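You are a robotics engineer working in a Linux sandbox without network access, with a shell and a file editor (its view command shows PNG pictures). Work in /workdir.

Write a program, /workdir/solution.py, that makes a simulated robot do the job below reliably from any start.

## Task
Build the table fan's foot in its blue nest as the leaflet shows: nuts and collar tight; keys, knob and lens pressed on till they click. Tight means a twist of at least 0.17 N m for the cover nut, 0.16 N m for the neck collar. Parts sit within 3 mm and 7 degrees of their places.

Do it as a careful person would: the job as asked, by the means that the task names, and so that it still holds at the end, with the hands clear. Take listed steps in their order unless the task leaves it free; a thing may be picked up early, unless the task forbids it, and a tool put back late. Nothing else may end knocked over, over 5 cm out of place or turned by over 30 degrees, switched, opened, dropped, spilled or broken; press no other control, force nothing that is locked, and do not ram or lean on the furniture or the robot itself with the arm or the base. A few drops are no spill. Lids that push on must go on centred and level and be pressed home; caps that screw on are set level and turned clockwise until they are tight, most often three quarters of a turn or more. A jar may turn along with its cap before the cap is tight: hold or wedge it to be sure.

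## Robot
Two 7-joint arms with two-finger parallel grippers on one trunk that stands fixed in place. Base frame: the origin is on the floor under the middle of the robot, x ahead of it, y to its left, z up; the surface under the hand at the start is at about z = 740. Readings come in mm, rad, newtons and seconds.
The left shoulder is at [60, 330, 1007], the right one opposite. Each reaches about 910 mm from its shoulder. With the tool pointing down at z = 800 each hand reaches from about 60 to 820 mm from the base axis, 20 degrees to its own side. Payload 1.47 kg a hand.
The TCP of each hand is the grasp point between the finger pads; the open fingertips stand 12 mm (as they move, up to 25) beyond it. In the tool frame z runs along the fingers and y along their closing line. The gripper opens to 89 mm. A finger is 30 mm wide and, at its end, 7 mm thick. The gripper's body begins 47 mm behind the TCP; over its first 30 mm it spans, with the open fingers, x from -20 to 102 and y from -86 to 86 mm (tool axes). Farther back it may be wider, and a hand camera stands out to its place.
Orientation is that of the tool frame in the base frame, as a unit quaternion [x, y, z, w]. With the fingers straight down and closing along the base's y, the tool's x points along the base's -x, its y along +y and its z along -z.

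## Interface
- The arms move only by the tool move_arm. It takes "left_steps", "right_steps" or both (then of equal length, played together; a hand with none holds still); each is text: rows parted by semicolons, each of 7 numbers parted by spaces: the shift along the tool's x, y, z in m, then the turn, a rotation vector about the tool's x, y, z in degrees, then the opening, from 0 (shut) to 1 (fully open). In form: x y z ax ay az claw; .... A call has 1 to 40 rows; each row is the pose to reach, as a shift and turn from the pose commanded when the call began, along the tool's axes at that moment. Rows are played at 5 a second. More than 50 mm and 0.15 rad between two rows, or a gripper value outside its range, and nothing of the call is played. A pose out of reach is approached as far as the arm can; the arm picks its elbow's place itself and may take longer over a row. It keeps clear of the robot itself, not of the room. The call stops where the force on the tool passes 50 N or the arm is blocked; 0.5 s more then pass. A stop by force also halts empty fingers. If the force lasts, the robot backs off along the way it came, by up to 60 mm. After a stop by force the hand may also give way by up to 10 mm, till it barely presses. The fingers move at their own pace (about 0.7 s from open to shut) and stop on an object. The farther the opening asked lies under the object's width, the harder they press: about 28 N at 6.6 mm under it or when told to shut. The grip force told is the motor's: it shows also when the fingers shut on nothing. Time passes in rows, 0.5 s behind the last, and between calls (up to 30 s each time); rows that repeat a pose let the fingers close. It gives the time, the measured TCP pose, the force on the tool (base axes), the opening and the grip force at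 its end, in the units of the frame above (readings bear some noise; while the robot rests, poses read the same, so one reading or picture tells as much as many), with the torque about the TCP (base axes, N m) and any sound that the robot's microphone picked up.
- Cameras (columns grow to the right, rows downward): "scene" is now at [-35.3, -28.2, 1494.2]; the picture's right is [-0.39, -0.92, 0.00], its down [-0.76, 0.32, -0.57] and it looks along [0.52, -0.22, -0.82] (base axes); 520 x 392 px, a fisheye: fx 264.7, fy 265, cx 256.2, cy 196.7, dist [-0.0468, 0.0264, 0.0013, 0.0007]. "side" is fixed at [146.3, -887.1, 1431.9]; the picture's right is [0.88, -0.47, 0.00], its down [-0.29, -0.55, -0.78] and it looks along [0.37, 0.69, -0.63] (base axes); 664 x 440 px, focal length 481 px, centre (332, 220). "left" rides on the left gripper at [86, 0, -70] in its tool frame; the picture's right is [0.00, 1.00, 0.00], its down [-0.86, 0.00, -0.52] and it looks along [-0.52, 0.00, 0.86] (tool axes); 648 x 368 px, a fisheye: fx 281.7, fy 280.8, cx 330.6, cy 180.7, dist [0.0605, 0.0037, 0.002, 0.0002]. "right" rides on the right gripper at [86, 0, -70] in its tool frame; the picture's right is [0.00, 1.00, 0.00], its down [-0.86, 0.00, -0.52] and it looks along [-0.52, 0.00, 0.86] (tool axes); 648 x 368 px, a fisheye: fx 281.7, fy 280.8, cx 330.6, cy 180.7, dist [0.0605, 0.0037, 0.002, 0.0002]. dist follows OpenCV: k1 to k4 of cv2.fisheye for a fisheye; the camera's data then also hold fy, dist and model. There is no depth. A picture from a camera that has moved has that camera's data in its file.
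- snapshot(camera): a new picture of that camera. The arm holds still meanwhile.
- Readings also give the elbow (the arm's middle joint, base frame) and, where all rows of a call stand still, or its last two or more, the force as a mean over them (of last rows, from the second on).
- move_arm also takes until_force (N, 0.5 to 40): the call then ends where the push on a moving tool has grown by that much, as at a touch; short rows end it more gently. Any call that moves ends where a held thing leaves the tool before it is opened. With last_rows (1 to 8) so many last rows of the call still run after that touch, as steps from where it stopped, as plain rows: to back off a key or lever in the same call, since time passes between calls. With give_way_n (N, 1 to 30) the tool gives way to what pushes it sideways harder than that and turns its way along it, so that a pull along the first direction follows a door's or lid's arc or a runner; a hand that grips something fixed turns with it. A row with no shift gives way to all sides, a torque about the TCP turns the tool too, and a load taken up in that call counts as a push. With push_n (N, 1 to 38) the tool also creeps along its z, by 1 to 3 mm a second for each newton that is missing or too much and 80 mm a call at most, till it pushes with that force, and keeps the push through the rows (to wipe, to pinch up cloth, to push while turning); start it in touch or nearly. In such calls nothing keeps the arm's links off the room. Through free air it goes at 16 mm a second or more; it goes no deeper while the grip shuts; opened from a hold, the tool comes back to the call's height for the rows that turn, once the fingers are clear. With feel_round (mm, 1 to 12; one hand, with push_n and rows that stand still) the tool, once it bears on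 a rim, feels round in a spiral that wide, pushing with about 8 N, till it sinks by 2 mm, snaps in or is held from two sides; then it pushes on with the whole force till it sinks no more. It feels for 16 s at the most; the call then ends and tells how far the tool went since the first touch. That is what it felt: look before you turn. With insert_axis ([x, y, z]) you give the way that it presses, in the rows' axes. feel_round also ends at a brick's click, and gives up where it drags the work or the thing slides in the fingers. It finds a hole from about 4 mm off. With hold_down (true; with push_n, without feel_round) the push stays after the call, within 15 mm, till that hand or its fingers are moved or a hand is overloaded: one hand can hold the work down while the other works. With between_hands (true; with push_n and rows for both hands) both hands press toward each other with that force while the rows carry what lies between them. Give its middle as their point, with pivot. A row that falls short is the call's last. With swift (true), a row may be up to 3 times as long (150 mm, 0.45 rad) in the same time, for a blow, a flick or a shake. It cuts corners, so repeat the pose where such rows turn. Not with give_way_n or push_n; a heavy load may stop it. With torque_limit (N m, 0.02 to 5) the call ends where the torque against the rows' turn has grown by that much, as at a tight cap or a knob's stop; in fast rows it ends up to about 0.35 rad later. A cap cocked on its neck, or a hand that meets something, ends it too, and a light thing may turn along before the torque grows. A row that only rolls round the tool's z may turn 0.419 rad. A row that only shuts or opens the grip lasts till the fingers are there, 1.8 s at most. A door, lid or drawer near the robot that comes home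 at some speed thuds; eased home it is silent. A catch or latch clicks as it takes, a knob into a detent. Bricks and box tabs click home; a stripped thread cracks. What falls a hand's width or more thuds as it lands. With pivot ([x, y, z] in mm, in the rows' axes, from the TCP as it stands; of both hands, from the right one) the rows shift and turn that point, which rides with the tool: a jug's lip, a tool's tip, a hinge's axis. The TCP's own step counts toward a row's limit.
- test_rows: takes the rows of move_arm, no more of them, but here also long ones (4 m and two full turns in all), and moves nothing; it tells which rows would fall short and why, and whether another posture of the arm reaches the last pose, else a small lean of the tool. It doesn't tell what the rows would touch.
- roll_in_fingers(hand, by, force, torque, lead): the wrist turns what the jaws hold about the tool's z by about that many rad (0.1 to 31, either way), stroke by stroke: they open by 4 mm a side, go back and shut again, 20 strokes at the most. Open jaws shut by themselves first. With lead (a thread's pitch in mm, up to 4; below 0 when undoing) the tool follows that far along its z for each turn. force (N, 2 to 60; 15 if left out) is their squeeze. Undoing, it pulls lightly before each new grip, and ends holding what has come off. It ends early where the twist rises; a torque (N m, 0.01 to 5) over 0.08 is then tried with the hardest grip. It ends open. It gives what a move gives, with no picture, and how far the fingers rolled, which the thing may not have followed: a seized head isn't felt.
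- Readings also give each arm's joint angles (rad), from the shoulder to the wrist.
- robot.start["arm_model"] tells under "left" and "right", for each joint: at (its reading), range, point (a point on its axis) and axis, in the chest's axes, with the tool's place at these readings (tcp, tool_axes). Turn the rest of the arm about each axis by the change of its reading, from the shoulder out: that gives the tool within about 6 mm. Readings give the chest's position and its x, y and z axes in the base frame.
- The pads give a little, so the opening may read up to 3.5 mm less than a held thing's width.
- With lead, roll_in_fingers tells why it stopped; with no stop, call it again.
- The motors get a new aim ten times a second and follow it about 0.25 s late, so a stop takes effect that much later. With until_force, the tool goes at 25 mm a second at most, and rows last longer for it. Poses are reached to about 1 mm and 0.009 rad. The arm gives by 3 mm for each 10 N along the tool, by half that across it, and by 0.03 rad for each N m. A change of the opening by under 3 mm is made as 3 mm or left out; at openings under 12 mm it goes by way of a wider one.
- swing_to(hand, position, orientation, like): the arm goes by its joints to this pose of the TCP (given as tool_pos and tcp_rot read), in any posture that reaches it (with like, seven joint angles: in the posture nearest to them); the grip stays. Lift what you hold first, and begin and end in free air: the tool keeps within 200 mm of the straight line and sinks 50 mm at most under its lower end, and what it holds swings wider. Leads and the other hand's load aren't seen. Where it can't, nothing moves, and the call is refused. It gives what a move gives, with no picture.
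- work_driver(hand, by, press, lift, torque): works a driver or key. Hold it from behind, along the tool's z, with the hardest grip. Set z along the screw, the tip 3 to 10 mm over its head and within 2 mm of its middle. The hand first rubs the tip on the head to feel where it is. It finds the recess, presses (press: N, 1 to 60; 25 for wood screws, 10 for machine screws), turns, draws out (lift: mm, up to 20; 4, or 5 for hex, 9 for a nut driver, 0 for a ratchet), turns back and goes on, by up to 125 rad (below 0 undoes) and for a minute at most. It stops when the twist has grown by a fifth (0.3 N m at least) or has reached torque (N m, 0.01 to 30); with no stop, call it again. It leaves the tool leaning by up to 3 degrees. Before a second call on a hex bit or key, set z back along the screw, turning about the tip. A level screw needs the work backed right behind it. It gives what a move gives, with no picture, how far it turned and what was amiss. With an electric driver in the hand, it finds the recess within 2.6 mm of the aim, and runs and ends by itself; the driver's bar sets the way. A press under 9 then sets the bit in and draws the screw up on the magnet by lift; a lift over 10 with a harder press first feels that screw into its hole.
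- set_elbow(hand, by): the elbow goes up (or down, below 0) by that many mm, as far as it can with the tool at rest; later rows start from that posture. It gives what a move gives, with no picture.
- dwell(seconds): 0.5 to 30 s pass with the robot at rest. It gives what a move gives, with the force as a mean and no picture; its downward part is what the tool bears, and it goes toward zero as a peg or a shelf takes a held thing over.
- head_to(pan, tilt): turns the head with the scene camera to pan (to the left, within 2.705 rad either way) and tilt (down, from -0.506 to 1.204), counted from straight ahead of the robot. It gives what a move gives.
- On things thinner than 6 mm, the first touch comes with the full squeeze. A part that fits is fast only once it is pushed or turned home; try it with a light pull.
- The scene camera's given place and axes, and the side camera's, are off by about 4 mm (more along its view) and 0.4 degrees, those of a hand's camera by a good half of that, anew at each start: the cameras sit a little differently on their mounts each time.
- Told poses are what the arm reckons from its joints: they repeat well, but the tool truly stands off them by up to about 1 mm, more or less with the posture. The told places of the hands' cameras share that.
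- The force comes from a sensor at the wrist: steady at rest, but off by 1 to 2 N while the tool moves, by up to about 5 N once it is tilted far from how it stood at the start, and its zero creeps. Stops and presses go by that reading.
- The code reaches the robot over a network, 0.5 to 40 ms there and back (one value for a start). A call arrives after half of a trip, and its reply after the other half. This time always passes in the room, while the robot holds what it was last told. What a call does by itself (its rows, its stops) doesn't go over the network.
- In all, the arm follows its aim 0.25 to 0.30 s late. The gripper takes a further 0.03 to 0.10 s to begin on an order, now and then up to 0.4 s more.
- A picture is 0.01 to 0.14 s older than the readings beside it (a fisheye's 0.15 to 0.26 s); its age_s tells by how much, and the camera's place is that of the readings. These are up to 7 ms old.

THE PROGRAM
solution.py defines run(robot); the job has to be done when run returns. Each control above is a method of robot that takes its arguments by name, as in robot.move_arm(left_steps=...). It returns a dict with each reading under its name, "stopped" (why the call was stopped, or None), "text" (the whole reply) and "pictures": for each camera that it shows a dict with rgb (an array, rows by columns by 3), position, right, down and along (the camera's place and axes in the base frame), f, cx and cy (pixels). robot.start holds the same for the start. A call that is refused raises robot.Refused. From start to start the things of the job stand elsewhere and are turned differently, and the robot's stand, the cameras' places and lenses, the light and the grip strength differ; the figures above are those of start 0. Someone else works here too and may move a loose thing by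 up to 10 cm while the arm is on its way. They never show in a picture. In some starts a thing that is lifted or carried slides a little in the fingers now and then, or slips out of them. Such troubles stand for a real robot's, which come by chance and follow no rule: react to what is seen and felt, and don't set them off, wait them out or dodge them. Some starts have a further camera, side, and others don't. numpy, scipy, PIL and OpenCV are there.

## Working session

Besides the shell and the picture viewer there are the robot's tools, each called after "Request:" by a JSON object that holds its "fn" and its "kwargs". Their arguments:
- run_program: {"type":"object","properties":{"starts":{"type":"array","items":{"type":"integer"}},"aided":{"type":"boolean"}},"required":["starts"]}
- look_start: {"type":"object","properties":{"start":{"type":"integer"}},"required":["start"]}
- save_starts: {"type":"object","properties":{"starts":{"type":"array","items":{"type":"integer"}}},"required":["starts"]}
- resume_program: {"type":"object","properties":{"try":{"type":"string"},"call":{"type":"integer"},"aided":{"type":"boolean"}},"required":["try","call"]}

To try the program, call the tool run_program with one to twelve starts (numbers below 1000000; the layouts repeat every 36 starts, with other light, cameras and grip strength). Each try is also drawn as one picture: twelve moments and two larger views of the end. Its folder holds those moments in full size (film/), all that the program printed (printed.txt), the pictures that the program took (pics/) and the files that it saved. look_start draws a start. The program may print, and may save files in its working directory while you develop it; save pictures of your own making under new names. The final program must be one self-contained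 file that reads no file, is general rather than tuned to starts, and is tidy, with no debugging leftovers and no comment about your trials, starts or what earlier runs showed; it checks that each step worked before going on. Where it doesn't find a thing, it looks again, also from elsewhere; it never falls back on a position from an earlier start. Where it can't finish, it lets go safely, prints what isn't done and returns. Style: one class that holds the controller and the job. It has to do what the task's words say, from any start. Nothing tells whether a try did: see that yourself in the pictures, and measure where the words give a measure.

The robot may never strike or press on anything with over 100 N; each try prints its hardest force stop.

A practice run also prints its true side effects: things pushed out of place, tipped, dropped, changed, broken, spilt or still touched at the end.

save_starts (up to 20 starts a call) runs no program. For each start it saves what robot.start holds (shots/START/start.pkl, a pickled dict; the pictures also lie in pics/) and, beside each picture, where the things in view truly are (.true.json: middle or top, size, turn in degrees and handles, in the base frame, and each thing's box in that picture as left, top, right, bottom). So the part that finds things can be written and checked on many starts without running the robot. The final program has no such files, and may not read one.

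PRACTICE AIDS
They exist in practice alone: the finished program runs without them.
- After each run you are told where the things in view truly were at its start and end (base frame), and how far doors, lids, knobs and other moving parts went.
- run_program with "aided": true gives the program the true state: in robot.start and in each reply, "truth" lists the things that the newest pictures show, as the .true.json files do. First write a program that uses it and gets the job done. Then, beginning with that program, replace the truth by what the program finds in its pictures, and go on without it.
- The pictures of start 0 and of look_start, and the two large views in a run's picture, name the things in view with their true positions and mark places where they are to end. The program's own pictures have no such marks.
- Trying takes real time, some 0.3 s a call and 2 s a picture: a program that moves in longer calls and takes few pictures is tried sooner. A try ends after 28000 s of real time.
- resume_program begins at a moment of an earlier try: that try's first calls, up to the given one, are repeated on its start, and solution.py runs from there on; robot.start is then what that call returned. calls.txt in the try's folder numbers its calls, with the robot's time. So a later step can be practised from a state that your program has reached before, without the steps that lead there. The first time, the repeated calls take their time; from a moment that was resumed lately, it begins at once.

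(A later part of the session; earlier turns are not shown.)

```bash
cd /workdir && cat src/e_job.py src/z_debug.py
```

```text
# --------------------------------------------------------------------------------------- the job

class Trouble(Exception):
    """Something went wrong that another attempt may mend."""


class FanFootBuilder:
    """Controls the two arms and does the job."""

    def __init__(self, robot):
        self.robot = robot
        self.state = robot.start
        self.opening = {hand: FULL_OPENING for hand in HANDS}
        self.mount = {hand: np.eye(4) for hand in HANDS}
        self.nests = {}         # the nest's pose as each arm reckons it
        self.leaflet = None
        self.loose = []         # sightings of the parts on the bench
        self.built = []         # the fitted parts, with their poses in the nest
        self.hand = None        # the hand at work; the other one is parked
        self.load = None        # what it holds

    # ---- moving

    @property
    def tool(self):
        pose = np.eye(4)
        pose[:3, :3] = Rotation.from_quat(self.state[f'{self.hand}_tcp_rot']).as_matrix()
        pose[:3, 3] = self.state[f'{self.hand}_tool_pos']
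        return pose

    @property
    def width(self):
        return self.state[f'{self.hand}_grip_width']

    @property
    def nest(self):
        return self.nests[self.hand]

    def play(self, moves, **options):
        """Plays rows of shifts and turns in the tool's axes; tells why they were stopped."""
        claw = np.clip(self.opening[self.hand] / FULL_OPENING, 0, 1)
        rows = [[*np.divide(move[:3], 1000), *move[3:], claw] for move in moves]
        text = ';'.join(' '.join(f'{number:.5f}' for number in row) for row in rows)
        self.state = self.robot.move_arm(**{f'{self.hand}_steps': text}, **options)
        if self.load and self.width < self.load.way.width - 5:
            name, self.load = self.load.kind.name, None
            raise Trouble(f'the {name} slipped out')
        return self.state['stopped']

    def stay(self, rows, **options):
        return self.play([np.zeros(6)] * rows, **options)

    def move(self, goal, pace=40.0, rest=0, **options):
        """Goes straight to a pose, turning the way round that the wrist allows."""
        while True:
            start = self.tool
            a, b = (azimuth(self.hand, p[:3, 3]) + swing_of(self.hand, p) for p in (start, goal))
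            level = frame(yaw=-a) @ start
            tilt = untwist(inverse(level) @ frame(yaw=-b) @ goal)[3:]
            shift = goal[:3, 3] - start[:3, 3]
            count = int(max(np.linalg.norm(shift) / pace, (abs(b - a) + np.linalg.norm(tilt)) / 8)) + 1
            moves = []
            for share in np.arange(1, count + 1) / count:
                pose = frame(yaw=a + share * (b - a)) @ level @ twist([0, 0, 0, *share * tilt])
                pose[:3, 3] = start[:3, 3] + share * shift
                moves.append(untwist(inverse(start) @ pose))
            if count + rest <= 40:
                return self.play(moves + moves[-1:] * rest, **options)
            if self.play(moves[:min(40, count // 2)], **options):
                return self.state['stopped']

    def settle(self, goal, point=(0, 0, 0), within=0.25):
        """Trims the pose till that point of the tool stands over its place in the goal."""
        for _ in range(4):
            off = untwist(inverse(goal) @ self.tool)
            if (np.linalg.norm((carry(self.tool, point) - carry(goal, point))[:2]) < within
                    and abs(off[2]) < 0.7 and np.linalg.norm(off[3:]) < 0.35):
                return
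            self.move(goal, rest=2)

    @property
    def ceiling(self):
        """The height above which the way is free."""
        tallest = max([TUBE.height + 6] + [item.pose[2, 3] + item.kind.height for item in self.built])
        return self.nest[2, 3] + tallest + 14

    def safe_height(self, tool):
        """The tool's height at which the fingers and their load pass over everything."""
        return self.ceiling + (tool[2, 3] - (tool @ self.load.pose)[2, 3] if self.load else 26)

    def rise(self):
        tool = self.tool
        if tool[2, 3] < self.safe_height(tool) - 3:
            self.move(frame(z=6) @ tool, pace=3)
            self.move(at_height(self.tool, self.safe_height(tool)), pace=25)

    def travel(self, goal, rest=0):
        """Goes over everything to the pose, or to above it, turning only away from the leaflet."""
        self.rise()
        goal = at_height(goal, max(goal[2, 3], self.safe_height(goal)))
        for end in (self.tool, goal):
            excess = carry(inverse(self.leaflet), end[:3, 3])[0] + 115
            if excess > 3 and end[2, 3] < self.leaflet[2, 3] + 300:
                self.go(frame(*-excess * self.leaflet[:2, 0]) @ end)
        self.go(goal, rest=rest)

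    def go(self, goal, **options):
        """A move through free air."""
        if self.move(goal, **options):
            raise Trouble(f'the arm was stopped: {self.state["stopped"]}')

    def park(self):
        """Takes the hand aside and sets the elbow straight up."""
        position = [380, 1.6 * SHOULDER[self.hand][1], 1020]
        outward = azimuth(self.hand, position)
        goal = tool_frame(position, outward)
        if self.leaflet is not None:
            self.travel(goal)
        self.state = self.robot.swing_to(
            hand=self.hand, position=position, like=[-abs(np.radians(outward)), 0, 0, 2, 0, 1, 0],
            orientation=Rotation.from_matrix(goal[:3, :3]).as_quat().tolist())

    def use(self, hand):
        """Sets this hand to work."""
        if self.hand and (hand != self.hand or abs(self.state[f'{hand}_joint angles'][2]) > 0.7):
            self.park()
        self.hand = hand

    # ---- looking

    def picture(self):
        picture = self.robot.snapshot(camera=self.hand)['pictures'][self.hand]
        view = remounted(make_view(picture, self.tool, self.width), self.mount[self.hand])
        view.mask = unhidden(view)
        return view

    def picture_from(self, eye, heading, lean=0.0):
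        tool = tool_frame((0, 0, 0), heading, lean)
        tool[:3, 3] = eye - carry(tool, CAMERA)
        self.go(tool, rest=3)
        return self.picture()

    def calibrate(self, nest):
        """Finds the nest as this arm reckons it, and how the camera sits on its mount."""
        outward = azimuth(self.hand, nest[:3, 3])
        views = []
        for swing, out, back in ((-100, -10, 70), (0, -70, 70), (0, 40, 70), (100, -10, 70), (140, -70, 50)):
            eye = carry(frame(*nest[:3, 3], outward) @ frame(out, 0, 200, swing), [back, 0, 0])
            views.append(self.picture_from(eye, outward + swing))
        mount = dict(mount_slack=(2, 2, 2, 0.3, 0.3, 0.3), gap=3)
        first = fit(views, NEST, nest, (10, 10, 2, 0, 0, 5), (16, 12, 8, 5), **mount)
        seat = carry(first.pose, [*LAMP_AT, LAMP_SEAT_TOP + tip_depth(0)])
        touch = tool_frame(seat, outward + 90)
        self.opening[self.hand] = 0
        self.go(frame(z=70) @ touch)
        self.go(frame(z=7) @ touch, rest=1)
        self.move(frame(z=-8) @ touch, pace=1, until_force=3)
        nest = frame(z=self.tool[2, 3] - seat[2]) @ first.pose
        self.go(frame(z=70) @ touch)
        views = [remounted(view, first.mount) for view in views]
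        second = fit(views, BASE, nest, (10, 10, 0, 0, 0, 5), (6, 4, 3, 2), **mount)
        self.mount[self.hand], self.nests[self.hand] = first.mount @ second.mount, second.pose
        self.note('calibrated', untwist(second.pose), second.match, untwist(self.mount[self.hand]))

    def sweep(self):
        """Pictures of this hand's half of the bench."""
        side = np.sign(SHOULDER[self.hand][1])
        self.opening[self.hand] = FULL_OPENING
        stations = ((-30, 10), (50, 22), (80, 36))
        return [self.picture_from(self.nest[:3, 3] + [ahead, side * aside, 310], 0, lean)
                for aside, row in ((140, stations), (390, stations[::-1])) for ahead, lean in row]

    def fixed_things(self):
        return [(NEST, self.nest), (OFF_BENCH, self.nest), (LEAFLET, self.leaflet),
                (BENCH_SOCKET, self.nest @ frame(*BENCH_SOCKET_AT, yaw=90))]

    def nest_things(self, nest):
        return [(BASE, nest)] + [(item.kind.shape, nest @ item.pose) for item in self.built]

    def room(self, but=None):
        """What the planning needs to know of the bench."""
        loose = [(item.kind.shape, item.pose) for item in self.loose if item is not but]
        return Record(things=self.fixed_things() + self.nest_things(self.nest) + loose,
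                      nest=self.nest, ceiling=self.ceiling)

    def take_stock(self, views):
        wanted = [step.kind for step in STEPS[len(self.built):]]
        self.loose = find_parts(views, wanted, self.nest, self.fixed_things())[0]

    def survey(self):
        """Looks over the whole bench anew."""
        views = []
        for hand in sorted(HANDS, key=lambda hand: hand != self.hand):
            self.use(hand)
            self.travel(at_height(self.tool, self.nest[2, 3] + 200))
            views += self.sweep()
        self.take_stock(views)

    def pose_of(self, part):
        return next((item.pose for item in self.built if item.kind is part), None)

    def locate_nest(self, views, others=()):
        """The nest's pose in these views, which takes out the arm's error in this posture."""
        cover = self.pose_of(COVER)
        shape, offset = (BASE, np.eye(4)) if cover is None else (COVER.shape, cover)
        others = [*others, *self.nest_things(self.nest)]
        result = fit(views, shape, self.nest @ offset, (1.5, 1.5, 1, 0.15, 0.15, 0.5), (6, 4, 2.5),
                     [thing for thing in others if thing[0] is not shape], gap=2.5)
        self.note('  nest', result.move, result.match, result.points)
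        return result.pose @ inverse(offset)

    def spot_again(self, item, view):
        """Finds a part anew from close by; it may have been moved."""
        for half, count in ((12, 1), (130, 4)):
            for seen in candidates([view], item.kind, item.pose[:2, 3], (half, half), self.nest[2, 3],
                                   self.fixed_things(), count):
                self.note('  seen', untwist(inverse(item.pose) @ seen.pose), seen.match, seen.score)
                if seen.score > LEAST_SCORE and not any(
                        overlap(seen, other) for other in self.loose if other is not item):
                    item.pose = seen.pose
                    return
        self.loose = [other for other in self.loose if other is not item]
        raise Trouble(f'the {item.kind.name} is not where it was')

    # ---- taking and setting down

    def plan(self, step):
        """Chooses the part, hand and grip for a step, or a way to fetch the part nearer first."""
        items = [item for item in self.loose if item.kind is step.kind]
        if not items:
            self.survey()
            items = [item for item in self.loose if item.kind is step.kind]
        part = step.kind
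        places = stances_in_nest(part, self.nest @ self.seat_of(step), self.room())
        for planner in (direct_plans, fetch_plans):
            plans = [(item, plan) for item in items
                     for plan in planner(part, item.pose, places, self.room(item))]
            if plans:
                break
        if not plans:
            self.loose = [item for item in self.loose if item.kind is not step.kind]
            raise Trouble(f'no {step.kind.name} was found within reach')
        return max(plans, key=lambda entry: entry[1].merit + 0.5 * (entry[1].hand == self.hand))

    def take(self, item, plan):
        """Grips the part and measures how it sits in the hand. False if it stood elsewhere."""
        part, hold = item.kind, hold_of(item.kind, plan.way, plan.lean)
        self.use(plan.hand)
        self.opening[self.hand] = plan.pick.opening
        self.rise()
        looks = [plan.pick.tool @ frame(back) for back in (-50, -25, 0)]
        looks = [at_height(look, self.safe_height(look)) for look in looks]
        self.travel(next((look for look in looks if reaches(self.hand, look)), looks[-1]), rest=3)
        views = [self.picture()]
        before = item.pose
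        self.spot_again(item, views[0])
        turn = wrap(yaw_of(item.pose) - yaw_of(before), part.period) if part.period else 0
        if apart(item.pose, before) > 4 or abs(turn) > 6:
            return False
        pose = frame(*item.pose[:3, 3], yaw_of(plan.pick.pose) + turn)
        above = part.height - plan.way.tips + 10
        self.go(at_height(pose @ hold, self.tool[2, 3]))
        self.go(frame(z=above) @ pose @ hold, pace=25)
        if self.move(pose @ hold, pace=3, rest=3, until_force=4):
            raise Trouble(f'the fingers met something on the way to the {part.name}')
        views.append(self.picture())
        last = fit(views[1:], part.shape, pose, level_slack(part, 2), (6, 4, 2.5))
        both = fit(views, part.shape, pose, level_slack(part, 1.5, 1), (5, 3, 2.5))
        self.note('  astride', last.move, last.match, both.move, both.match)
        if last.match < 0.25 or np.hypot(*last.move[:2]) > 3:
            raise Trouble(f'the {part.name} is not between the fingers')
        pose = both.pose
        self.settle(pose @ hold, within=0.6)
        self.opening[self.hand] = 0
        self.stay(5)
        if not -4.5 < self.width - plan.way.width < 2:
            self.release(plan.pick.opening)
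            raise Trouble(f'the {part.name} was not gripped well')
        self.loose = [other for other in self.loose if other is not item]
        view = self.picture()
        square = self.tool @ inverse(hold) @ frame(yaw=0)
        centred = frame(*pose[:3, 3], yaw_of(square) if part.period else yaw_of(pose))
        gripped = fit([view], part.shape, centred, level_slack(part, 1), (4, 2.5))
        self.load = Record(kind=part, way=plan.way, hold=hold, pose=inverse(self.tool) @ gripped.pose)
        self.note('  gripped', self.width, gripped.move, gripped.match, untwist(hold @ self.load.pose))
        return True

    def release(self, opening):
        self.load = None
        self.opening[self.hand] = opening
        self.stay(3)

    def goal_for(self, pose):
        """The tool's pose that brings the load to this one, with the lean at which it was taken."""
        goal = frame(yaw=yaw_of(pose @ inverse(self.load.pose)) - yaw_of(self.load.hold)) @ self.load.hold
        goal[:3, 3] += pose[:3, 3] - (goal @ self.load.pose)[:3, 3]
        return goal

    def set_down(self, stance):
        """Sets the load on the bench and lets go."""
        part, goal = self.load.kind, self.goal_for(stance.pose)
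        self.travel(goal)
        self.go(frame(z=20) @ goal, pace=20)
        self.move(frame(z=-2) @ goal, pace=1.2, until_force=3)
        pose = self.tool @ self.load.pose
        self.note('  set down', untwist(pose))
        self.release(stance.opening)
        self.loose.append(Record(kind=part, pose=frame(*pose[:2, 3], self.nest[2, 3], yaw_of(pose))))
        self.rise()

    # ---- fitting

    def seat_of(self, step):
        """The step's place in the nest, following the part that carries it."""
        if step.on is None:
            return step.seat
        planned = next(other.seat for other in STEPS if other.kind is step.on)
        return self.pose_of(step.on) @ inverse(planned) @ step.seat

    def insert(self, step, stance):
        """Brings the load over its place and lowers it there."""
        part = step.kind
        seat = self.seat_of(step)
        seat = seat @ frame(yaw=wrap(yaw_of(stance.pose) - yaw_of(self.nest @ seat)))
        over = frame(z=step.entry - step.seat[2, 3] + 7)
        goal = self.goal_for(self.nest @ seat)
        self.travel(goal)
        self.go(over @ goal, pace=20, rest=3)
        view = self.picture()
        now = fit([view], part.shape, self.tool @ self.load.pose, (1.5, 1.5, 0, 0, 0, 2 * bool(part.period)), (5, 3, 2.5))
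        self.note('  in hand', self.width, now.move, now.match)
        nest = self.locate_nest([view], [(part.shape, self.tool @ self.load.pose)])
        goal = self.goal_for(nest @ seat)
        self.settle(over @ goal, self.load.pose[:3, 3])
        self.move(frame(z=-4) @ goal, pace=1.5, until_force=6)
        self.note('  lowered', untwist(inverse(nest @ seat) @ self.tool @ self.load.pose), self.state[f'{self.hand}_contact_force'])
        if self.tool[2, 3] - goal[2, 3] > 1.5:
            self.stay(2, push_n=10, feel_round=3)
            self.note('  felt', untwist(inverse(nest @ seat) @ self.tool @ self.load.pose), self.state[f'{self.hand}_contact_force'])
        if step.clicks:
            self.move(frame(z=-14) @ self.tool, pace=1, until_force=28)
            self.note('  pressed', untwist(inverse(nest @ seat) @ self.tool @ self.load.pose), self.state[f'{self.hand}_contact_force'])
            self.picture()
        if step.torque:
            held, self.load = self.load, None
            for _ in range(3):
                self.state = self.robot.roll_in_fingers(hand=self.hand, by=25, force=20, torque=0.22, lead=1.0)
                self.note('  rolled', untwist(inverse(nest @ seat) @ self.tool @ held.pose), self.state['text'])
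                if 'tight' in self.state['text'] or 'twist' in self.state['text']:
                    break
        self.release(stance.opening)
        return seat

    def inspect(self, step, seat):
        """Measures the part in its place."""
        part = step.kind
        self.rise()
        self.opening[self.hand] = FULL_OPENING
        self.go(self.tool, rest=3)
        views = [self.picture()]
        self.go(self.tool @ frame(-70), rest=3)
        views.append(self.picture())
        nest = self.locate_nest(views, [(part.shape, self.nest @ seat)])
        result = fit(views, part.shape, nest @ seat, level_slack(part, 1.5, 2), (6, 4, 2.5), self.nest_things(nest))
        self.note('  inspected', result.move, result.match, result.points)
        pose = inverse(nest) @ result.pose
        turn = wrap(yaw_of(pose) - yaw_of(step.seat), part.period) if part.period else 0
        self.built.append(Record(kind=part, pose=frame(*pose[:2, 3], step.seat[2, 3], turn)))

    def carry_out(self, step):
        for _ in range(8):
            try:
                item, plan = self.plan(step)
                self.note(step.kind.name, plan.hand, vars(plan.way), plan.lean, plan.fits, untwist(item.pose), plan.merit)
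                if not self.take(item, plan):
                    continue
                if not plan.fits:
                    self.set_down(plan.place)
                    continue
                self.inspect(step, self.insert(step, plan.place))
                return True
            except Trouble as trouble:
                print(trouble)
                self.rise()
        return False

    def note(self, *words):
        pass

    def prepare(self):
        for hand in HANDS:
            self.hand = hand
            self.park()
        self.robot.head_to(pan=0, tilt=0.95)
        self.robot.dwell(seconds=0.5)
        nest = find_nest(make_view(self.robot.snapshot(camera='scene')['pictures']['scene']), 740)
        views = []
        self.hand = None
        for hand in HANDS[::-1]:
            self.use(hand)
            self.calibrate(nest)
            views += self.sweep()
        self.leaflet = find_leaflet(views, self.nest)
        self.take_stock(views)

    def build(self):
        if not self.nests:
            self.prepare()
        for step in STEPS[len(self.built):]:
            if not self.carry_out(step):
                print('not done:', step.kind.name)
                break
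        self.use(None) if False else self.park()


def run(robot):
    FanFootBuilder(robot).build()


import pickle as _pickle, time as _time, sys as _sys
np.set_printoptions(suppress=True, linewidth=250, precision=2)
_log = []
_saves = {}
def _fmt(w):
    if isinstance(w, (float, np.floating)): return f'{w:.2f}'
    if isinstance(w, (np.ndarray, list)): return '[' + ' '.join(f'{x:.1f}' if abs(x) > 30 else f'{x:.2f}' for x in np.ravel(w)) + ']'
    return str(w)
def _extra(text):
    return [l for l in text.split('\n') if not l.startswith(('time_s', 'left_', 'right_', 'chest', 'head pan', 'left joints', 'right joints')) and 'as much as was asked' not in l and l.strip()]
_out = open('notes.txt', 'w')
def _note(self, *words):
    words = [' / '.join(_extra(w)) if isinstance(w, str) and '\n' in w else w for w in words]
    _out.write(f'{self.state["time_s"]:6.1f} #{self.robot.n} ' + ' '.join(map(_fmt, words)) + '\n'); _out.flush()
FanFootBuilder.note = _note
_picture, _carry_out = FanFootBuilder.picture, FanFootBuilder.carry_out
def _pic(self):
    v = _picture(self)
    f = _sys._getframe(1); names = []
    while f and len(names) < 4:
        names.append(f.f_code.co_name); f = f.f_back
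    _log.append(dict({k: x for k, x in vars(v).items() if k not in ('colour', 'tones', 'mask')}, hand=self.hand, where=names, time=self.state['time_s'], step=len(self.built), call=self.robot.n,
                     held=self.load and self.load.pose, nest=self.nests.get(self.hand), built=[(i.kind.name, i.pose) for i in self.built], loose=[(i.kind.name, i.pose) for i in self.loose]))
    return v
def _co(self, step):
    _saves[self.robot.n] = dict(opening=dict(self.opening), mount=self.mount, nests=dict(self.nests), leaflet=self.leaflet, hand=self.hand,
                                loose=[(i.kind.name, i.pose) for i in self.loose], built=[(i.kind.name, i.pose) for i in self.built])
    return _carry_out(self, step)
FanFootBuilder.picture, FanFootBuilder.carry_out = _pic, _co
class _Spy:
    def __init__(self, robot): self.r, self.n, self.b = robot, 0, None
    def __getattr__(self, name):
        a = getattr(self.r, name)
        if not callable(a) or name == 'Refused': return a
        def call(*x, **k):
            self.n += 1
            out = a(*x, **k)
            if name not in ('snapshot', 'roll_in_fingers'):
                for l in _extra(out['text']): _out.write(f'{out["time_s"]:6.1f} #{self.n}     >> {l[:400]}\n')
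            return out
        return call
RESUME = None
LAST = 99
def run(robot):
    spy = _Spy(robot); b = FanFootBuilder(spy); t = _time.time()
    del STEPS[LAST:]
    if RESUME:
        spy.n, d = RESUME[0], _pickle.loads(RESUME[1]); K = {s.kind.name: s.kind for s in _ALL}
        for k, v in d.items(): setattr(b, k, [Record(kind=K[n], pose=np.array(p)) for n, p in v] if k in ('loose', 'built') else v)
    try:
        b.build()
    finally:
        _pickle.dump(dict(log=_log, nest=b.nests, mount=b.mount, saves=_saves), open('log.pkl', 'wb')); _out.close(); print('built', len(b.built), 'real', round(_time.time() - t), 'cpu', round(_time.process_time()))
_ALL = list(STEPS)
```

```bash
cd /workdir && cat tools.py nn.sh; ls runs; nproc
```

```text
import json,glob,pickle,numpy as np,cv2
from PIL import Image
def truth(s):
    out=[]
    for f in glob.glob(f'/workdir/shots/{s}/pics/*.true.json'):
        for t in json.load(open(f))['things']:
            if not any(t['name']==o['name'] and t['centre']==o['centre'] for o in out): out.append(t)
    return sorted(out,key=lambda t:t['name'])
def sheet(ims,cols,out='/workdir/tmp/a.png',labels=None):
    ims=[np.array(m) for m in ims]; h=max(m.shape[0] for m in ims); w=max(m.shape[1] for m in ims)
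    W=np.zeros((h*((len(ims)+cols-1)//cols),w*cols,3),np.uint8)
    for i,m in enumerate(ims):
        if m.ndim==2: m=np.dstack([m]*3)
        m=np.ascontiguousarray(m.clip(0,255).astype(np.uint8))
        if labels: cv2.putText(m,str(labels[i]),(3,13),0,.45,(255,255,0),1,cv2.LINE_AA)
        W[h*(i//cols):h*(i//cols)+m.shape[0],w*(i%cols):w*(i%cols)+m.shape[1]]=m
    Image.fromarray(W).save(out)
def pics(run): return [f for f in sorted(glob.glob(f'/workdir/runs/{run}*/pics/*.png')) if '/000_' not in f]
def gam(m,g=.6): return (255*(np.asarray(m)/255.)**g).astype(np.uint8)
def views_of(folder):
    import lib
    D=pickle.load(open(f'{folder}/log.pkl','rb'))
    P=[f for f in sorted(glob.glob(f'{folder}/pics/*.png'),key=lambda f:int(f.split('/')[-1].split('_')[0])) if '/000_' not in f and ('left' in f or 'right' in f)]
    out=[]
    for f,m in zip(P,D['log']):
        rgb=np.array(Image.open(f).convert('RGB'))
        c=cv2.GaussianBlur(rgb.astype(np.float32),(0,0),0.7); v=lib.Record(**{**m,"rgb":rgb,"file":f,"colour":c,"tones":lib.tones_of(c)})
        if 'calibrate' in m['where']: v=lib.remounted(v,D['mount'][m['hand']])
        out.append(v)
    return out,D
SURVEYS={int(f.split('start')[-1]):f for f in glob.glob('/workdir/runs/00[89]_start*')}
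def crop(v,pose,shape=None,r=40,zoom=4,g=.7,zc=10):
    import lib
    c=lib.project(v,lib.carry(pose,[0,0,zc])); x0,y0=int(c[0]-r),int(c[1]-r)
    m=cv2.warpAffine(gam(v.rgb,g),np.array([[zoom,0,-x0*zoom+0.],[0,zoom,-y0*zoom]]),(2*r*zoom,2*r*zoom),flags=cv2.INTER_CUBIC)
    if shape is not None:
        eye=v.pose[:3,3]; rows=lib.edges_of(shape,lib.carry(lib.inverse(pose),eye),2.5); P=lib.carry(pose,rows[:,:3]); P=P[lib.in_sight(P,eye,[(shape,pose),(lib.finger_shape(v.opening,.8),v.tool)])]
        for q in (lib.project(v,P)-[x0,y0])*zoom: cv2.circle(m,(int(round(q[0])),int(round(q[1]))),1,(255,0,0),-1)
    return m
def kinds():
    import lib
    return {k.name:k for k in [lib.WEIGHT,lib.CAPACITOR,lib.TERMINAL,lib.LAMP,lib.SWITCH,lib.TIMER,lib.COVER,lib.NUT,*lib.KEYS,lib.RING,lib.LENS,lib.KNOB,lib.TUBE,lib.COLLAR]}
#!/bin/bash
# nn.sh run from to [exclude regex]
sed "s/{'width': \([0-9]*\).*'aside': \([-0-9.]*\).*}/w\1 a\2/; s/; the commanded pose is now the measured one//; s/ 0.00 0.00 0.00\]/]/g; s/-0.00/0/g; s/ 0.00/ 0/g; s/it sank and bears again, or is held from two sides/SANK/; s/the \(left\|right\) tool went since the first touch/went/" runs/$1/notes.txt | awk -v a=${2:-0} -v b=${3:-99999} '$1>=a && $1<=b' | grep -v "${4:-^$}" | cut -c1-${5:-200}
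003_start0
004_start0
005_start0
006_start0
007_start0
008_start14
008_start35
009_start1
009_start10
009_start11
009_start12
009_start2
009_start3
009_start4
009_start5
009_start6
009_start7
009_start8
009_start9
010_start10
010_start12
010_start2
2
```

```bash
cd /workdir && ./nn.sh 010_start2 0 99999 '^$' 170 | head -250
```

```text
  31.6 #19 calibrated [485.2 -0.86 739.6 0 0 -90.1] 0.68 [-0.23 0.92 -2.67 0.35 -0.05 0.39]
  74.0 #46 calibrated [485.1 -0.26 740.0 0 0 -89.9] 0.72 [-0.44 0.67 1.55 0.11 0.02 0.03]
  86.3 #58 weight left w46 a0 0 True [617.3 186.9 740.0] 11.00
 104.5 #60   seen [-0.21 0.06 0] 0.89 0.85
 109.4 #64   astride [-0.03 -0.91 0] 0.67 [-0.10 0 -0.03] 0.72
 111.2 #66   gripped 45.50 [-0.23 0.07 0] 0.56 [-1.23 -0.12 -0.89 -0.14 0.33 -0.24]
 118.7 #72   in hand 45.50 [-0.11 -0.96 0] 0.47
 118.7 #72   nest [0.65 -0.73 -0.25 0.11 -0.10 -0.01] 0.60 884
 131.9 #77   lowered [0.20 0.02 0.28 0.06 0.36 -0.20] [0.00 -0.30 -2.40]
 138.9 #84   nest [0.18 0.27 0.28 0.24 -0.05 0.03] 0.67 2234
 138.9 #84   inspected [-0.61 -0.87 -1.02] 0.46 221
 138.9 #84 weight left w46 a0 0 True [390.6 356.6 740.0] 11.00
 142.0 #86   seen [-0.40 -0.38 0] 0.87 0.83
 146.7 #90   astride [0.02 -0.29 0] 0.71 [-0.21 -0.07 -0.32] 0.78
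 148.7 #92   gripped 46.00 [-0.39 -0.07 0] 0.65 [-0.08 -0.56 -0.19 -0.23 0 0.23]
 155.7 #97   in hand 45.30 [1.27 0.22 0] 0.29
 155.7 #97   nest [0 0.22 0.02 0.04 0.12 -0.12] 0.54 725
 162.7 #102   lowered [-0.15 -0.07 46.8 -0.09 -0.07 -0.24] [0.10 -0.20 -3.10]
 166.9 #103     >> went: [-0.4, 0.4, -45.1]
 166.9 #103     >> stopped in row 2 (left hand): SANK
 166.9 #103   felt [0.32 -0.41 1.48 -0.46 -0.08 -0.34] [-0.40 -0.10 -1.40]
 173.9 #110   nest [0.03 0.09 -0.44 -0.01 0.13 0.08] 0.68 2336
 173.9 #110   inspected [0.44 0.16 -0.39] 0.40 221
 173.9 #110 capacitor left w20 a0 0 True [531.0 427.3 740.0 0 0 17.92] 10.80
 177.4 #112   seen [-0.45 -0.18 0 0 0 0.83] 0.68 0.64
 182.8 #116   astride [0.20 0.29 0 0 0 -0.06] 0.58 [0.02 0.22 0.04 0 0 -0.10] 0.61
 188.0 #121   gripped 20.00 [0.51 -0.03 0 0 0 0.18] 0.50 [0.51 -0.03 0.37 0.15 0.21 0.18]
 195.7 #126   in hand 20.00 [-0.06 0.36 0 0 0 0.02] 0.52
 195.7 #126   nest [0.26 -0.08 0.06 -0.01 -0.01 0.11] 0.71 738
 203.6 #131   lowered [0.03 0.34 -0.11 0.33 -0.11 -0.02] [-0.50 0.10 0]
 210.6 #138   nest [0.65 0.10 -0.03 0.07 -0.01 0.09] 0.66 1833
 210.6 #138   inspected [-0.38 0.49 -0.34 0 0 0.48] 0.38 160
 210.6 #138 terminal block left w36 a0 0 True [352.8 -101.0 740.0 0 0 144.7] 9.78
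 212.9 #140   seen [0.88 -0.13 0 0 0 -1.22] 0.76 0.63
 217.4 #144   astride [0.18 0.50 0 0 0 0.65] 0.62 [0.16 -0.19 -0.80 0 0 0.34] 0.77
 220.6 #147   gripped 36.10 [0.30 -0.30 0 0 0 -0.02] 0.73 [-0.22 -0.54 -0.20 0.15 0.05 -0.02]
 228.6 #152   in hand 36.10 [0.21 -0.09 0 0 0 0.34] 0.59
 228.6 #152   nest [0.05 -0.12 -0.12 -0.05 0 0.11] 0.54 846
 235.7 #157   lowered [0.18 -0.29 5.91 0.32 0.16 0.34] [-0.60 -0.40 -0.40]
 237.9 #158     >> went: [0.2, 0.2, -6.4]
 237.9 #158     >> stopped in row 2 (left hand): SANK
 237.9 #158   felt [-0.43 -0.38 -0.68 -0.02 0.16 -0.01] [-0.70 -0.20 -0.10]
 244.8 #165   nest [0.00 0.60 0.19 0.08 -0.04 0.18] 0.58 2015
 244.8 #165   inspected [0.19 -0.19 -1.06 0 0 -0.08] 0.69 207
 244.8 #165 lamp left w12 a0 0 True [411.1 196.1 740.0] 10.92
 247.4 #167   seen [-0.40 0.24 0] 0.66 0.62
 253.4 #171   astride [0.62 0.07 0] 0.35 [-0.04 0.02 -0.58] 0.50
 257.7 #175   gripped 12.00 [0.02 0.42 0] 0.23 [-0.37 0.38 -0.92 -0.09 -0.13 -0.08]
 265.5 #180   in hand 11.50 [-2.16 -0.06 0] 0.21
 265.5 #180   nest [0.82 -0.11 -0.30 -0.03 0.20 -0.01] 0.57 714
 274.2 #185   lowered [0.18 0.96 -0.55 -0.08 -0.35 -0.15] [-0.30 0 0.30]
 281.4 #192   nest [0.22 0 -0.24 0.04 0.17 0.09] 0.62 1984
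 281.4 #192   inspected [-0.17 0.04 -0.65] 0.73 206
 281.4 #192 switch left w24 a0 0 True [440.5 278.0 740.0 0 0 13.53] 10.88
 284.1 #194   seen [-0.52 0.12 0 0 0 -0.02] 0.95 0.94
 290.8 #198   astride [0.09 -0.13 0 0 0 0.03] 0.82 [-0.01 -0.07 -0.11 0 0 0.01] 0.88
 297.4 #204   gripped 23.90 [-0.06 -0.07 0 0 0 0.10] 0.82 [-0.23 -0.14 -0.15 0.33 -0.15 0.10]
 305.1 #209   in hand 23.90 [-0.18 0.01 0 0 0 -0.09] 0.86
 305.1 #209   nest [-0.12 -0.10 -0.07 0 -0.01 0.06] 0.69 475
 313.2 #214   lowered [0.02 0.25 0.06 0.33 -0.14 0.27] [-0.80 0.10 0.50]
 320.1 #221   nest [0.17 0.25 -0.01 0.12 0.04 0.12] 0.53 1374
 320.1 #221   inspected [-0.12 0.37 -0.83 0 0 0.09] 0.94 266
 320.1 #221 timer left w40 a0 0 True [687.4 314.6 740.0 0 0 8.67] 10.99
 324.8 #224   seen [-0.67 -0.18 0 0 0 0.38] 0.75 0.65
 331.5 #228   astride [0.27 -0.16 0 0 0 -0.10] 0.62 [-0.14 -0.08 -0.54 0 0 -0.01] 0.73
 334.5 #231   gripped 40.00 [-0.09 -0.35 0 0 0 -0.10] 0.59 [-0.38 -0.12 -0.11 -0.21 0.25 -0.10]
 344.8 #237   in hand 40.00 [0.25 0.11 0 0 0 -0.04] 0.64
 344.8 #237   nest [0.22 -0.21 0.43 0.03 0.05 0.18] 0.49 528
 352.1 #242   lowered [0.05 -0.01 6.80 -0.24 0.20 -0.05] [-0.50 0.20 -0.50]
 354.8 #243     >> went: [-0.5, 0.5, -6.9]
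 354.8 #243     >> stopped in row 2 (left hand): SANK
 354.8 #243   felt [-0.85 0.39 -1.00 0.08 0.04 -0.05] [-0.30 0.10 0]
 361.8 #250   nest [0.19 -0.01 -0.27 0.23 0.12 0.02] 0.43 1743
 361.8 #250   inspected [0.22 0.57 -0.27 0 0 0.24] 0.85 308
 361.8 #250 cover right w34 a0 0 True [586.5 -358.0 740.0 0 0 85.0] 10.23
 371.6 #254   seen [-0.66 -0.60 -0.40 0 0 -0.09] 0.78 0.63
 377.1 #258   astride [-0.13 0.21 0 0 0 0.28] 0.66 [0.17 0.27 0.56 0 0 0.07] 0.79
 378.9 #260   gripped 34.00 [-0.16 0.33 0 0 0 -0.03] 0.82 [-0.23 -0.05 0.42 -0.16 -0.01 -0.03]
 388.3 #265   in hand 34.00 [0.11 -0.09 0 0 0 -0.09] 0.82
 388.3 #265   nest [1.59 0.01 0.11 0 0 0.23] 0.31 7
 399.1 #270   lowered [-0.56 0.06 0.50 -0.08 -0.09 0.29] [0.60 3.00 0.20]
 406.0 #277   nest [1.91 -2.47 -1.05 0 0.02 0.51] 0.86 168
 406.0 #277   inspected [-0.83 2.40 1.45 0 0 -0.26] 0.87 1126
 406.0 #277 nut right w23 a0 0 True [466.4 184.8 740.0] 11.00
 411.4 #279   seen [-0.09 -0.67 -0.40] 0.87 0.77
 416.3 #283   astride [-0.52 0.34 0] 0.75 [0.03 0.16 0.50] 0.77
 418.1 #285   gripped 21.20 [-0.31 -0.21 0] 0.65 [0.09 -0.06 0.08 -0.05 -0.10 -0.16]
 423.4 #290   in hand 21.20 [0.31 0.33 0] 0.46
 423.4 #290   nest [2.01 -2.47 0.11 0.13 -0.06 0.62] 0.85 235
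 428.1 #293   lowered [0.81 -0.13 9.68 0.11 -0.30 0.18] [-0.10 0.20 0.40]
 436.1 #294     >> went: [2.1, 0.6, -3.4]
 436.1 #294     >> stopped in row 2 (right hand): SANK
 436.1 #294   felt [3.29 -1.24 6.09 -0.46 -1.19 0.18] [0.40 0 0.90]
 496.1 #295   rolled [3.96 -0.76 2.89 -1.51 1.71 179.9] fingers rolled: 18.85 / strokes: 7
 564.7 #296   rolled [4.03 -1.05 0.88 -0.31 1.84 179.2] fingers rolled: 18.85 / strokes: 7
 583.7 #297   rolled [4.52 -1.36 0.99 -0.98 -0.86 -15.38] fingers rolled: 0.175 / strokes: 2 / stopped: the twist at the wrist rose to the torque asked for
 590.7 #304   nest [1.40 -2.00 0.36 0.12 -0.17 0.51] 0.86 745
 590.7 #304   inspected [2.08 -1.27 -0.50] 0.32 128
 590.7 #304 nut left w23 a0 0 True [587.0 496.4 740.0] 11.00
 598.3 #308   seen [-0.23 0.14 0] 0.87 0.78
 603.0 #312   astride [-0.44 -0.66 0] 0.71 [0.04 -0.28 0.34] 0.72
 606.0 #315   gripped 21.20 [0.66 -0.68 0] 0.64 [0.66 -0.53 -0.07 -0.09 0.13 -0.04]
 613.7 #320   in hand 21.20 [-0.86 0.13 0] 0.26
 613.7 #320   nest [1.37 -2.19 -0.35 0.04 0.03 0.43] 0.79 225
 617.6 #322   lowered [0.22 0.99 6.70 0.08 0.22 -0.10] [0.10 0.70 0.50]
 626.9 #323     >> went: [-0.4, 0.5, -0.4]
 626.9 #323     >> stopped in row 2 (left hand): SANK
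 626.9 #323   felt [0.29 1.10 6.22 -0.07 -1.05 -0.61] [0.60 0.20 0]
 687.7 #324   rolled [0.22 2.76 4.18 -2.06 1.08 169.8] fingers rolled: 19.024 / strokes: 7
 756.3 #325   rolled [-0.16 1.91 0.99 -0.91 1.38 179.5] fingers rolled: 18.675 / strokes: 7
 775.1 #326   rolled [1.87 0.86 1.32 -0.79 -0.70 -9.55] fingers rolled: 0.017 / strokes: 2 / stopped: the twist at the wrist rose to the torque asked for
 781.9 #333   nest [1.28 -2.33 -0.60 0.02 0.07 0.50] 0.87 672
 781.9 #333   inspected [0 2.25 -2.48] 0.26 128
 781.9 #333 red key right w24 a0 0 True [357.6 -49.4 740.0 0 0 34.8] 10.99
 790.4 #337   seen [-1.09 0.76 -0.40 0 0 -1.66] 0.72 0.59
 795.1 #341   astride [0.29 -0.33 0 0 0 1.97] 0.54 [-0.25 -0.15 -0.49 0 0 1.30] 0.63
 799.4 #345   gripped 23.90 [-0.34 0 0 0 0 -0.64] 0.53 [-0.40 -0.13 0.07 0.14 0.08 -0.64]
 805.5 #350   in hand 23.90 [2.35 0.04 0 0 0 0.85] 0.48
 805.5 #350   nest [1.16 -2.37 0.60 0.05 0.06 0.58] 0.93 176
 812.3 #355   lowered [0.26 0.04 6.99 0.11 -0.11 -0.11] [0.30 0.60 0.40]
 817.5 #356     >> went: [2.0, -1.0, -7.9]
 817.5 #356     >> stopped in row 2 (right hand): SANK
 817.5 #356   felt [-0.01 -2.48 -0.81 0.44 -0.43 -0.11] [0.10 0.80 1.10]
 821.1 #357   pressed [0.83 -3.42 -1.41 0.19 -0.35 -0.03] [-6.00 -7.50 26.00]
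 828.6 #365   nest [1.32 -2.35 0.26 0.06 0.06 0.57] 0.87 594
 828.6 #365   inspected [0.93 -2.07 -0.38 0 0 0.35] 0.60 108
 828.6 #365 white key left w24 a-4.5 0 True [558.9 183.3 740.0 0 0 72.7] 10.02
 839.8 #371   seen [0.16 0.61 0 0 0 -0.08] 0.82 0.81
 844.7 #375   astride [-1.16 -0.32 0 0 0 0.41] 0.38 [-0.15 -0.04 -0.46 0 0 0.20] 0.67
 851.3 #381   gripped 24.40 [-0.53 0.01 0 0 0 -0.13] 0.48 [-0.77 0.04 0.43 0.11 0.34 -0.13]
 859.9 #386   in hand 24.40 [0.25 0 0 0 0 0.73] 0.65
 859.9 #386   nest [1.08 -2.44 0.12 0.06 -0.05 0.58] 0.86 260
 866.9 #391   lowered [-0.26 0.44 7.95 0.05 0.56 -0.06] [-0.60 -0.10 0.20]
 873.3 #392     >> went: [1.9, 3.0, -7.9]
 873.3 #392     >> stopped in row 2 (left hand): SANK
 873.3 #392   felt [-2.31 2.60 -0.01 -0.28 -0.09 -0.22] [-0.90 -0.20 1.40]
 876.6 #393   pressed [-1.78 3.48 -0.10 -0.28 0.07 -0.06] [-1.00 0.30 1.10]
 883.5 #401   nest [1.02 -2.15 -0.01 0.04 -0.01 0.62] 0.87 456
 883.5 #401   inspected [-0.87 2.62 0.54 0 0 0.36] 0.70 108
 883.5 #401 yellow key right w24 a4.5 0 True [461.0 -304.5 740.0 0 0 82.3] 9.33
 894.0 #405   seen [-0.11 0 -0.40 0 0 -0.69] 0.81 0.65
 898.7 #409   astride [-0.05 0.14 0 0 0 -0.54] 0.79 [-0.08 0.07 -0.04 0 0 -0.42] 0.79
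 904.1 #414   gripped 23.90 [0.15 0 0 0 0 -0.42] 0.64 [0.07 0.36 0.42 0 0 -0.42]
 910.4 #419   in hand 23.90 [2.60 0 0 0 0 -0.11] 0.55
 910.4 #419   nest [0.01 -2.44 1.02 0 -0.15 0.28] 0.72 272
 917.5 #424   lowered [-0.22 0.26 7.40 0.08 -0.23 0.33] [0.00 0.70 0.70]
 922.0 #425     >> went: [0.0, 0.0, -7.8]
 922.0 #425     >> stopped in row 2 (right hand): SANK
 922.0 #425   felt [-0.24 -0.96 -0.42 -0.49 0.01 0.09] [0.90 0.30 0.60]
 925.8 #426   pressed [0.01 -1.92 -0.52 -0.41 0.09 0.09] [-0.20 0.10 1.40]
 932.6 #434   nest [1.13 -2.05 0.37 0.19 0.04 0.55] 0.87 588
 932.6 #434   inspected [2.17 -2.25 1.28 0 0 -0.48] 0.68 108
 932.6 #434 blue key right w24 a4.5 0 True [488.9 228.8 740.0 0 0 92.9] 10.73
 935.1 #436   seen [-0.46 -0.02 -0.40 0 0 1.25] 0.78 0.75
 940.1 #440   astride [-0.28 0.20 0 0 0 -2.05] 0.45 [0.14 0.01 0.54 0 0 -0.41] 0.62
 943.3 #443   gripped 23.90 [0.43 0 0 0 0 0.01] 0.26 [0.85 0.17 -0.71 -0.24 0.09 0.01]
 949.0 #448   in hand 23.90 [2.13 0 0 0 0 -0.05] 0.60
 949.0 #448   nest [1.08 -2.10 0.44 0.09 0.02 0.48] 0.85 251
 955.6 #453   lowered [0.33 -0.23 8.36 0.10 0.19 0.10] [0.30 0.70 0.60]
 957.9 #454     >> went: [0.1, 0.4, -7.5]
 957.9 #454     >> stopped in row 2 (right hand): SANK
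 957.9 #454   felt [1.01 -1.32 0.27 -0.23 0.03 -0.14] [0.10 0.40 1.30]
 961.8 #455   pressed [1.80 -2.42 0.27 -0.39 0.03 -0.14] [-0.50 0 2.00]
 968.6 #463   nest [1.03 -2.02 0.53 0.12 0.05 0.54] 0.81 555
 968.6 #463   inspected [2.14 -2.46 1.81 0 0 -0.24] 0.68 108
 968.6 #463 trim ring right w43 a0 0 True [426.0 -441.7 740.0] 10.64
 972.9 #465   seen [-0.19 -0.77 -0.40] 0.81 0.66
 977.5 #469   astride [-0.64 0.26 0] 0.70 [-0.15 0.07 0.38] 0.72
 984.1 #475   gripped 42.80 [-0.17 -0.53 0] 0.65 [-0.35 -0.05 0.18 0.09 0.13 0.28]
 990.8 #480   in hand 42.80 [0.20 -0.43 0] 0.44
 990.8 #480   nest [1.44 -2.06 0.28 0.04 0.01 0.45] 0.88 189
 998.4 #485   lowered [0.14 -0.01 -0.07 0.04 -0.05 -0.35] [0.30 0.60 0.80]
1005.2 #492   nest [1.47 -2.15 0.14 0.02 -0.02 0.50] 0.90 368
1005.2 #492   inspected [0.41 -0.16 -0.83] 0.49 328
1005.2 #492 lens right w15 a0 0 True [644.5 2.03 740.0] 10.73
1009.4 #495   seen [-0.53 -0.58 -0.40] 0.72 0.70
1014.3 #499   astride [-0.65 -0.11 0] 0.36 [0.15 -0.02 0.80] 0.55
1020.9 #505   gripped 14.70 [-0.31 -0.40 0] 0.20 [-0.17 -0.37 -0.18 -0.09 0.07 -0.02]
1027.6 #511   in hand 14.70 [-0.12 0.33 0] 0.21
1027.6 #511   nest [1.35 -2.27 0.48 -0.05 -0.09 0.56] 0.82 288
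1035.6 #516   lowered [0.27 0.20 1.60 -0.01 0.09 0.19] [0.30 0.60 0.90]
1044.7 #517     >> went: [-3.8, -2.6, 0.1]
1044.7 #517     >> stopped in row 2 (right hand): SANK
1044.7 #517   felt [-2.69 -0.14 1.71 -0.21 -1.79 -0.03] [1.00 2.20 0.60]
1048.2 #518   pressed [1.45 -0.33 0.53 -0.49 -2.55 0.08] [-2.50 -0.90 20.00]
1055.8 #526   nest [1.31 -2.37 0.36 0.15 -0.03 0.55] 0.90 505
1055.8 #526   inspected [0.52 0.18 2.58] 0.52 117
1055.8 #526 knob right w28 a0 0 True [675.7 -87.2 740.0] 9.60
1063.2 #531   seen [-0.18 1.17 -0.40] 0.60 0.56
1068.2 #535   astride [-1.11 1.29 0] 0.29 [0.19 0.10 0.86] 0.46
1073.7 #540   gripped 27.60 [0.08 -0.49 0] 0.38 [0.23 -0.05 -0.43 -0.11 -0.04 0.13]
1083.6 #546   in hand 27.60 [-2.35 -0.92 0] 0.36
1083.6 #546   nest [1.49 -2.41 0.19 0.05 0.02 0.50] 0.91 193
1090.4 #551   lowered [0.47 -0.20 9.22 0.04 0.09 -0.02] [0.00 0.70 0.90]
1095.0 #552     >> went: [1.0, 2.1, -7.8]
1095.0 #552     >> stopped in row 2 (right hand): SANK
1095.0 #552   felt [2.59 1.27 1.52 -0.05 -0.24 -0.13] [-0.20 0.30 2.10]
1098.6 #553     >> heard: snap
1098.6 #553   pressed [4.83 1.23 -1.78 -0.28 -0.65 -0.02] [-7.50 -4.40 23.80]
1106.3 #561   nest [1.06 -2.12 0.33 0.04 -0.02 0.50] 0.95 329
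1106.3 #561   inspected [3.35 -0.11 5.17] 0.29 112
1106.3 #561 tube right w25 a0 0 True [424.9 -259.9 740.0] 11.00
1111.2 #565   seen [-0.25 0.51 -0.40] 0.66 0.40
1116.9 #569   astride [-0.87 -0.18 0] 0.77 [0.23 -0.10 0.83] 0.71
1123.3 #575   gripped 24.40 [0.26 -0.80 0] 0.72 [0.66 -0.18 -0.34 0.08 -0.35 -0.10]
1129.1 #580   in hand 24.40 [-0.75 -0.32 0] 0.71
1129.1 #580   nest [1.05 -2.22 0.24 0.12 -0.05 0.55] 0.86 261
1139.0 #585   lowered [0.57 0.14 0.62 0.23 -0.55 -0.25] [1.30 0.70 1.20]
1143.9 #590   nest [1.20 -2.36 0.37 0.19 -0.07 0.59] 0.81 526
1143.9 #590   inspected [-0.19 -0.08 0.02] 0.49 192
1143.9 #590 collar right w45 a0 0 True [518.2 -171.4 740.0] 10.96
1148.6 #594   seen [-0.03 0.28 -0.40] 0.73 0.68
1153.9 #598   astride [-1.38 -0.15 0] 0.60 [-0.02 -0.09 1.38] 0.64
1160.3 #604   gripped 43.90 [-0.13 0.32 0] 0.48 [0.01 -0.31 -0.26 0.07 -0.15 -0.13]
1166.2 #609   in hand 43.90 [-1.06 -0.31 0] 0.41
1166.2 #609   nest [0.93 -2.30 -0.02 0.13 -0.05 0.52] 0.81 254
1180.7 #615   lowered [0.21 -0.04 8.61 0.26 -0.23 -0.35] [0.00 0.80 1.00]
1189.6 #616     >> went: [-0.5, -0.6, -0.2]
1189.6 #616     >> stopped in row 2 (right hand): SANK
1189.6 #616   felt [0.21 -0.41 8.43 0.25 -1.93 -0.72] [0.00 1.10 1.30]
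1252.3 #617   rolled [-0.01 1.37 6.13 -1.73 0.01 145.9] fingers rolled: 10.437 / strokes: 9
1299.6 #618   rolled [0.29 0.25 3.41 0.55 -1.06 -97.4] fingers rolled: 8.186 / strokes: 5 / stopped: the twist at the wrist rose to the torque asked for
1306.8 #625   nest [0.87 -1.88 0.50 0.07 -0.06 0.17] 0.91 482
1306.8 #625   inspected [-0.15 -0.93 1.40] 0.17 208
```

```bash
cd /workdir && ls runs/010_start2 runs/010_start2/film; cat runs/010_start2/printed.txt; ls start0/pics
```

```text
runs/010_start2:
calls.txt
film
film.png
log.pkl
notes.txt
pics
printed.txt
solution.py

runs/010_start2/film:
00_0s.png
01_37s.png
02_73s.png
03_111s.png
04_167s.png
05_233s.png
06_326s.png
07_496s.png
08_796s.png
09_935s.png
10_1101s.png
11_1313s.png
built 19 real 2108 cpu 29
000_left.json
000_left.png
000_right.json
000_right.png
000_scene.json
000_scene.png
000_side.json
000_side.png
```

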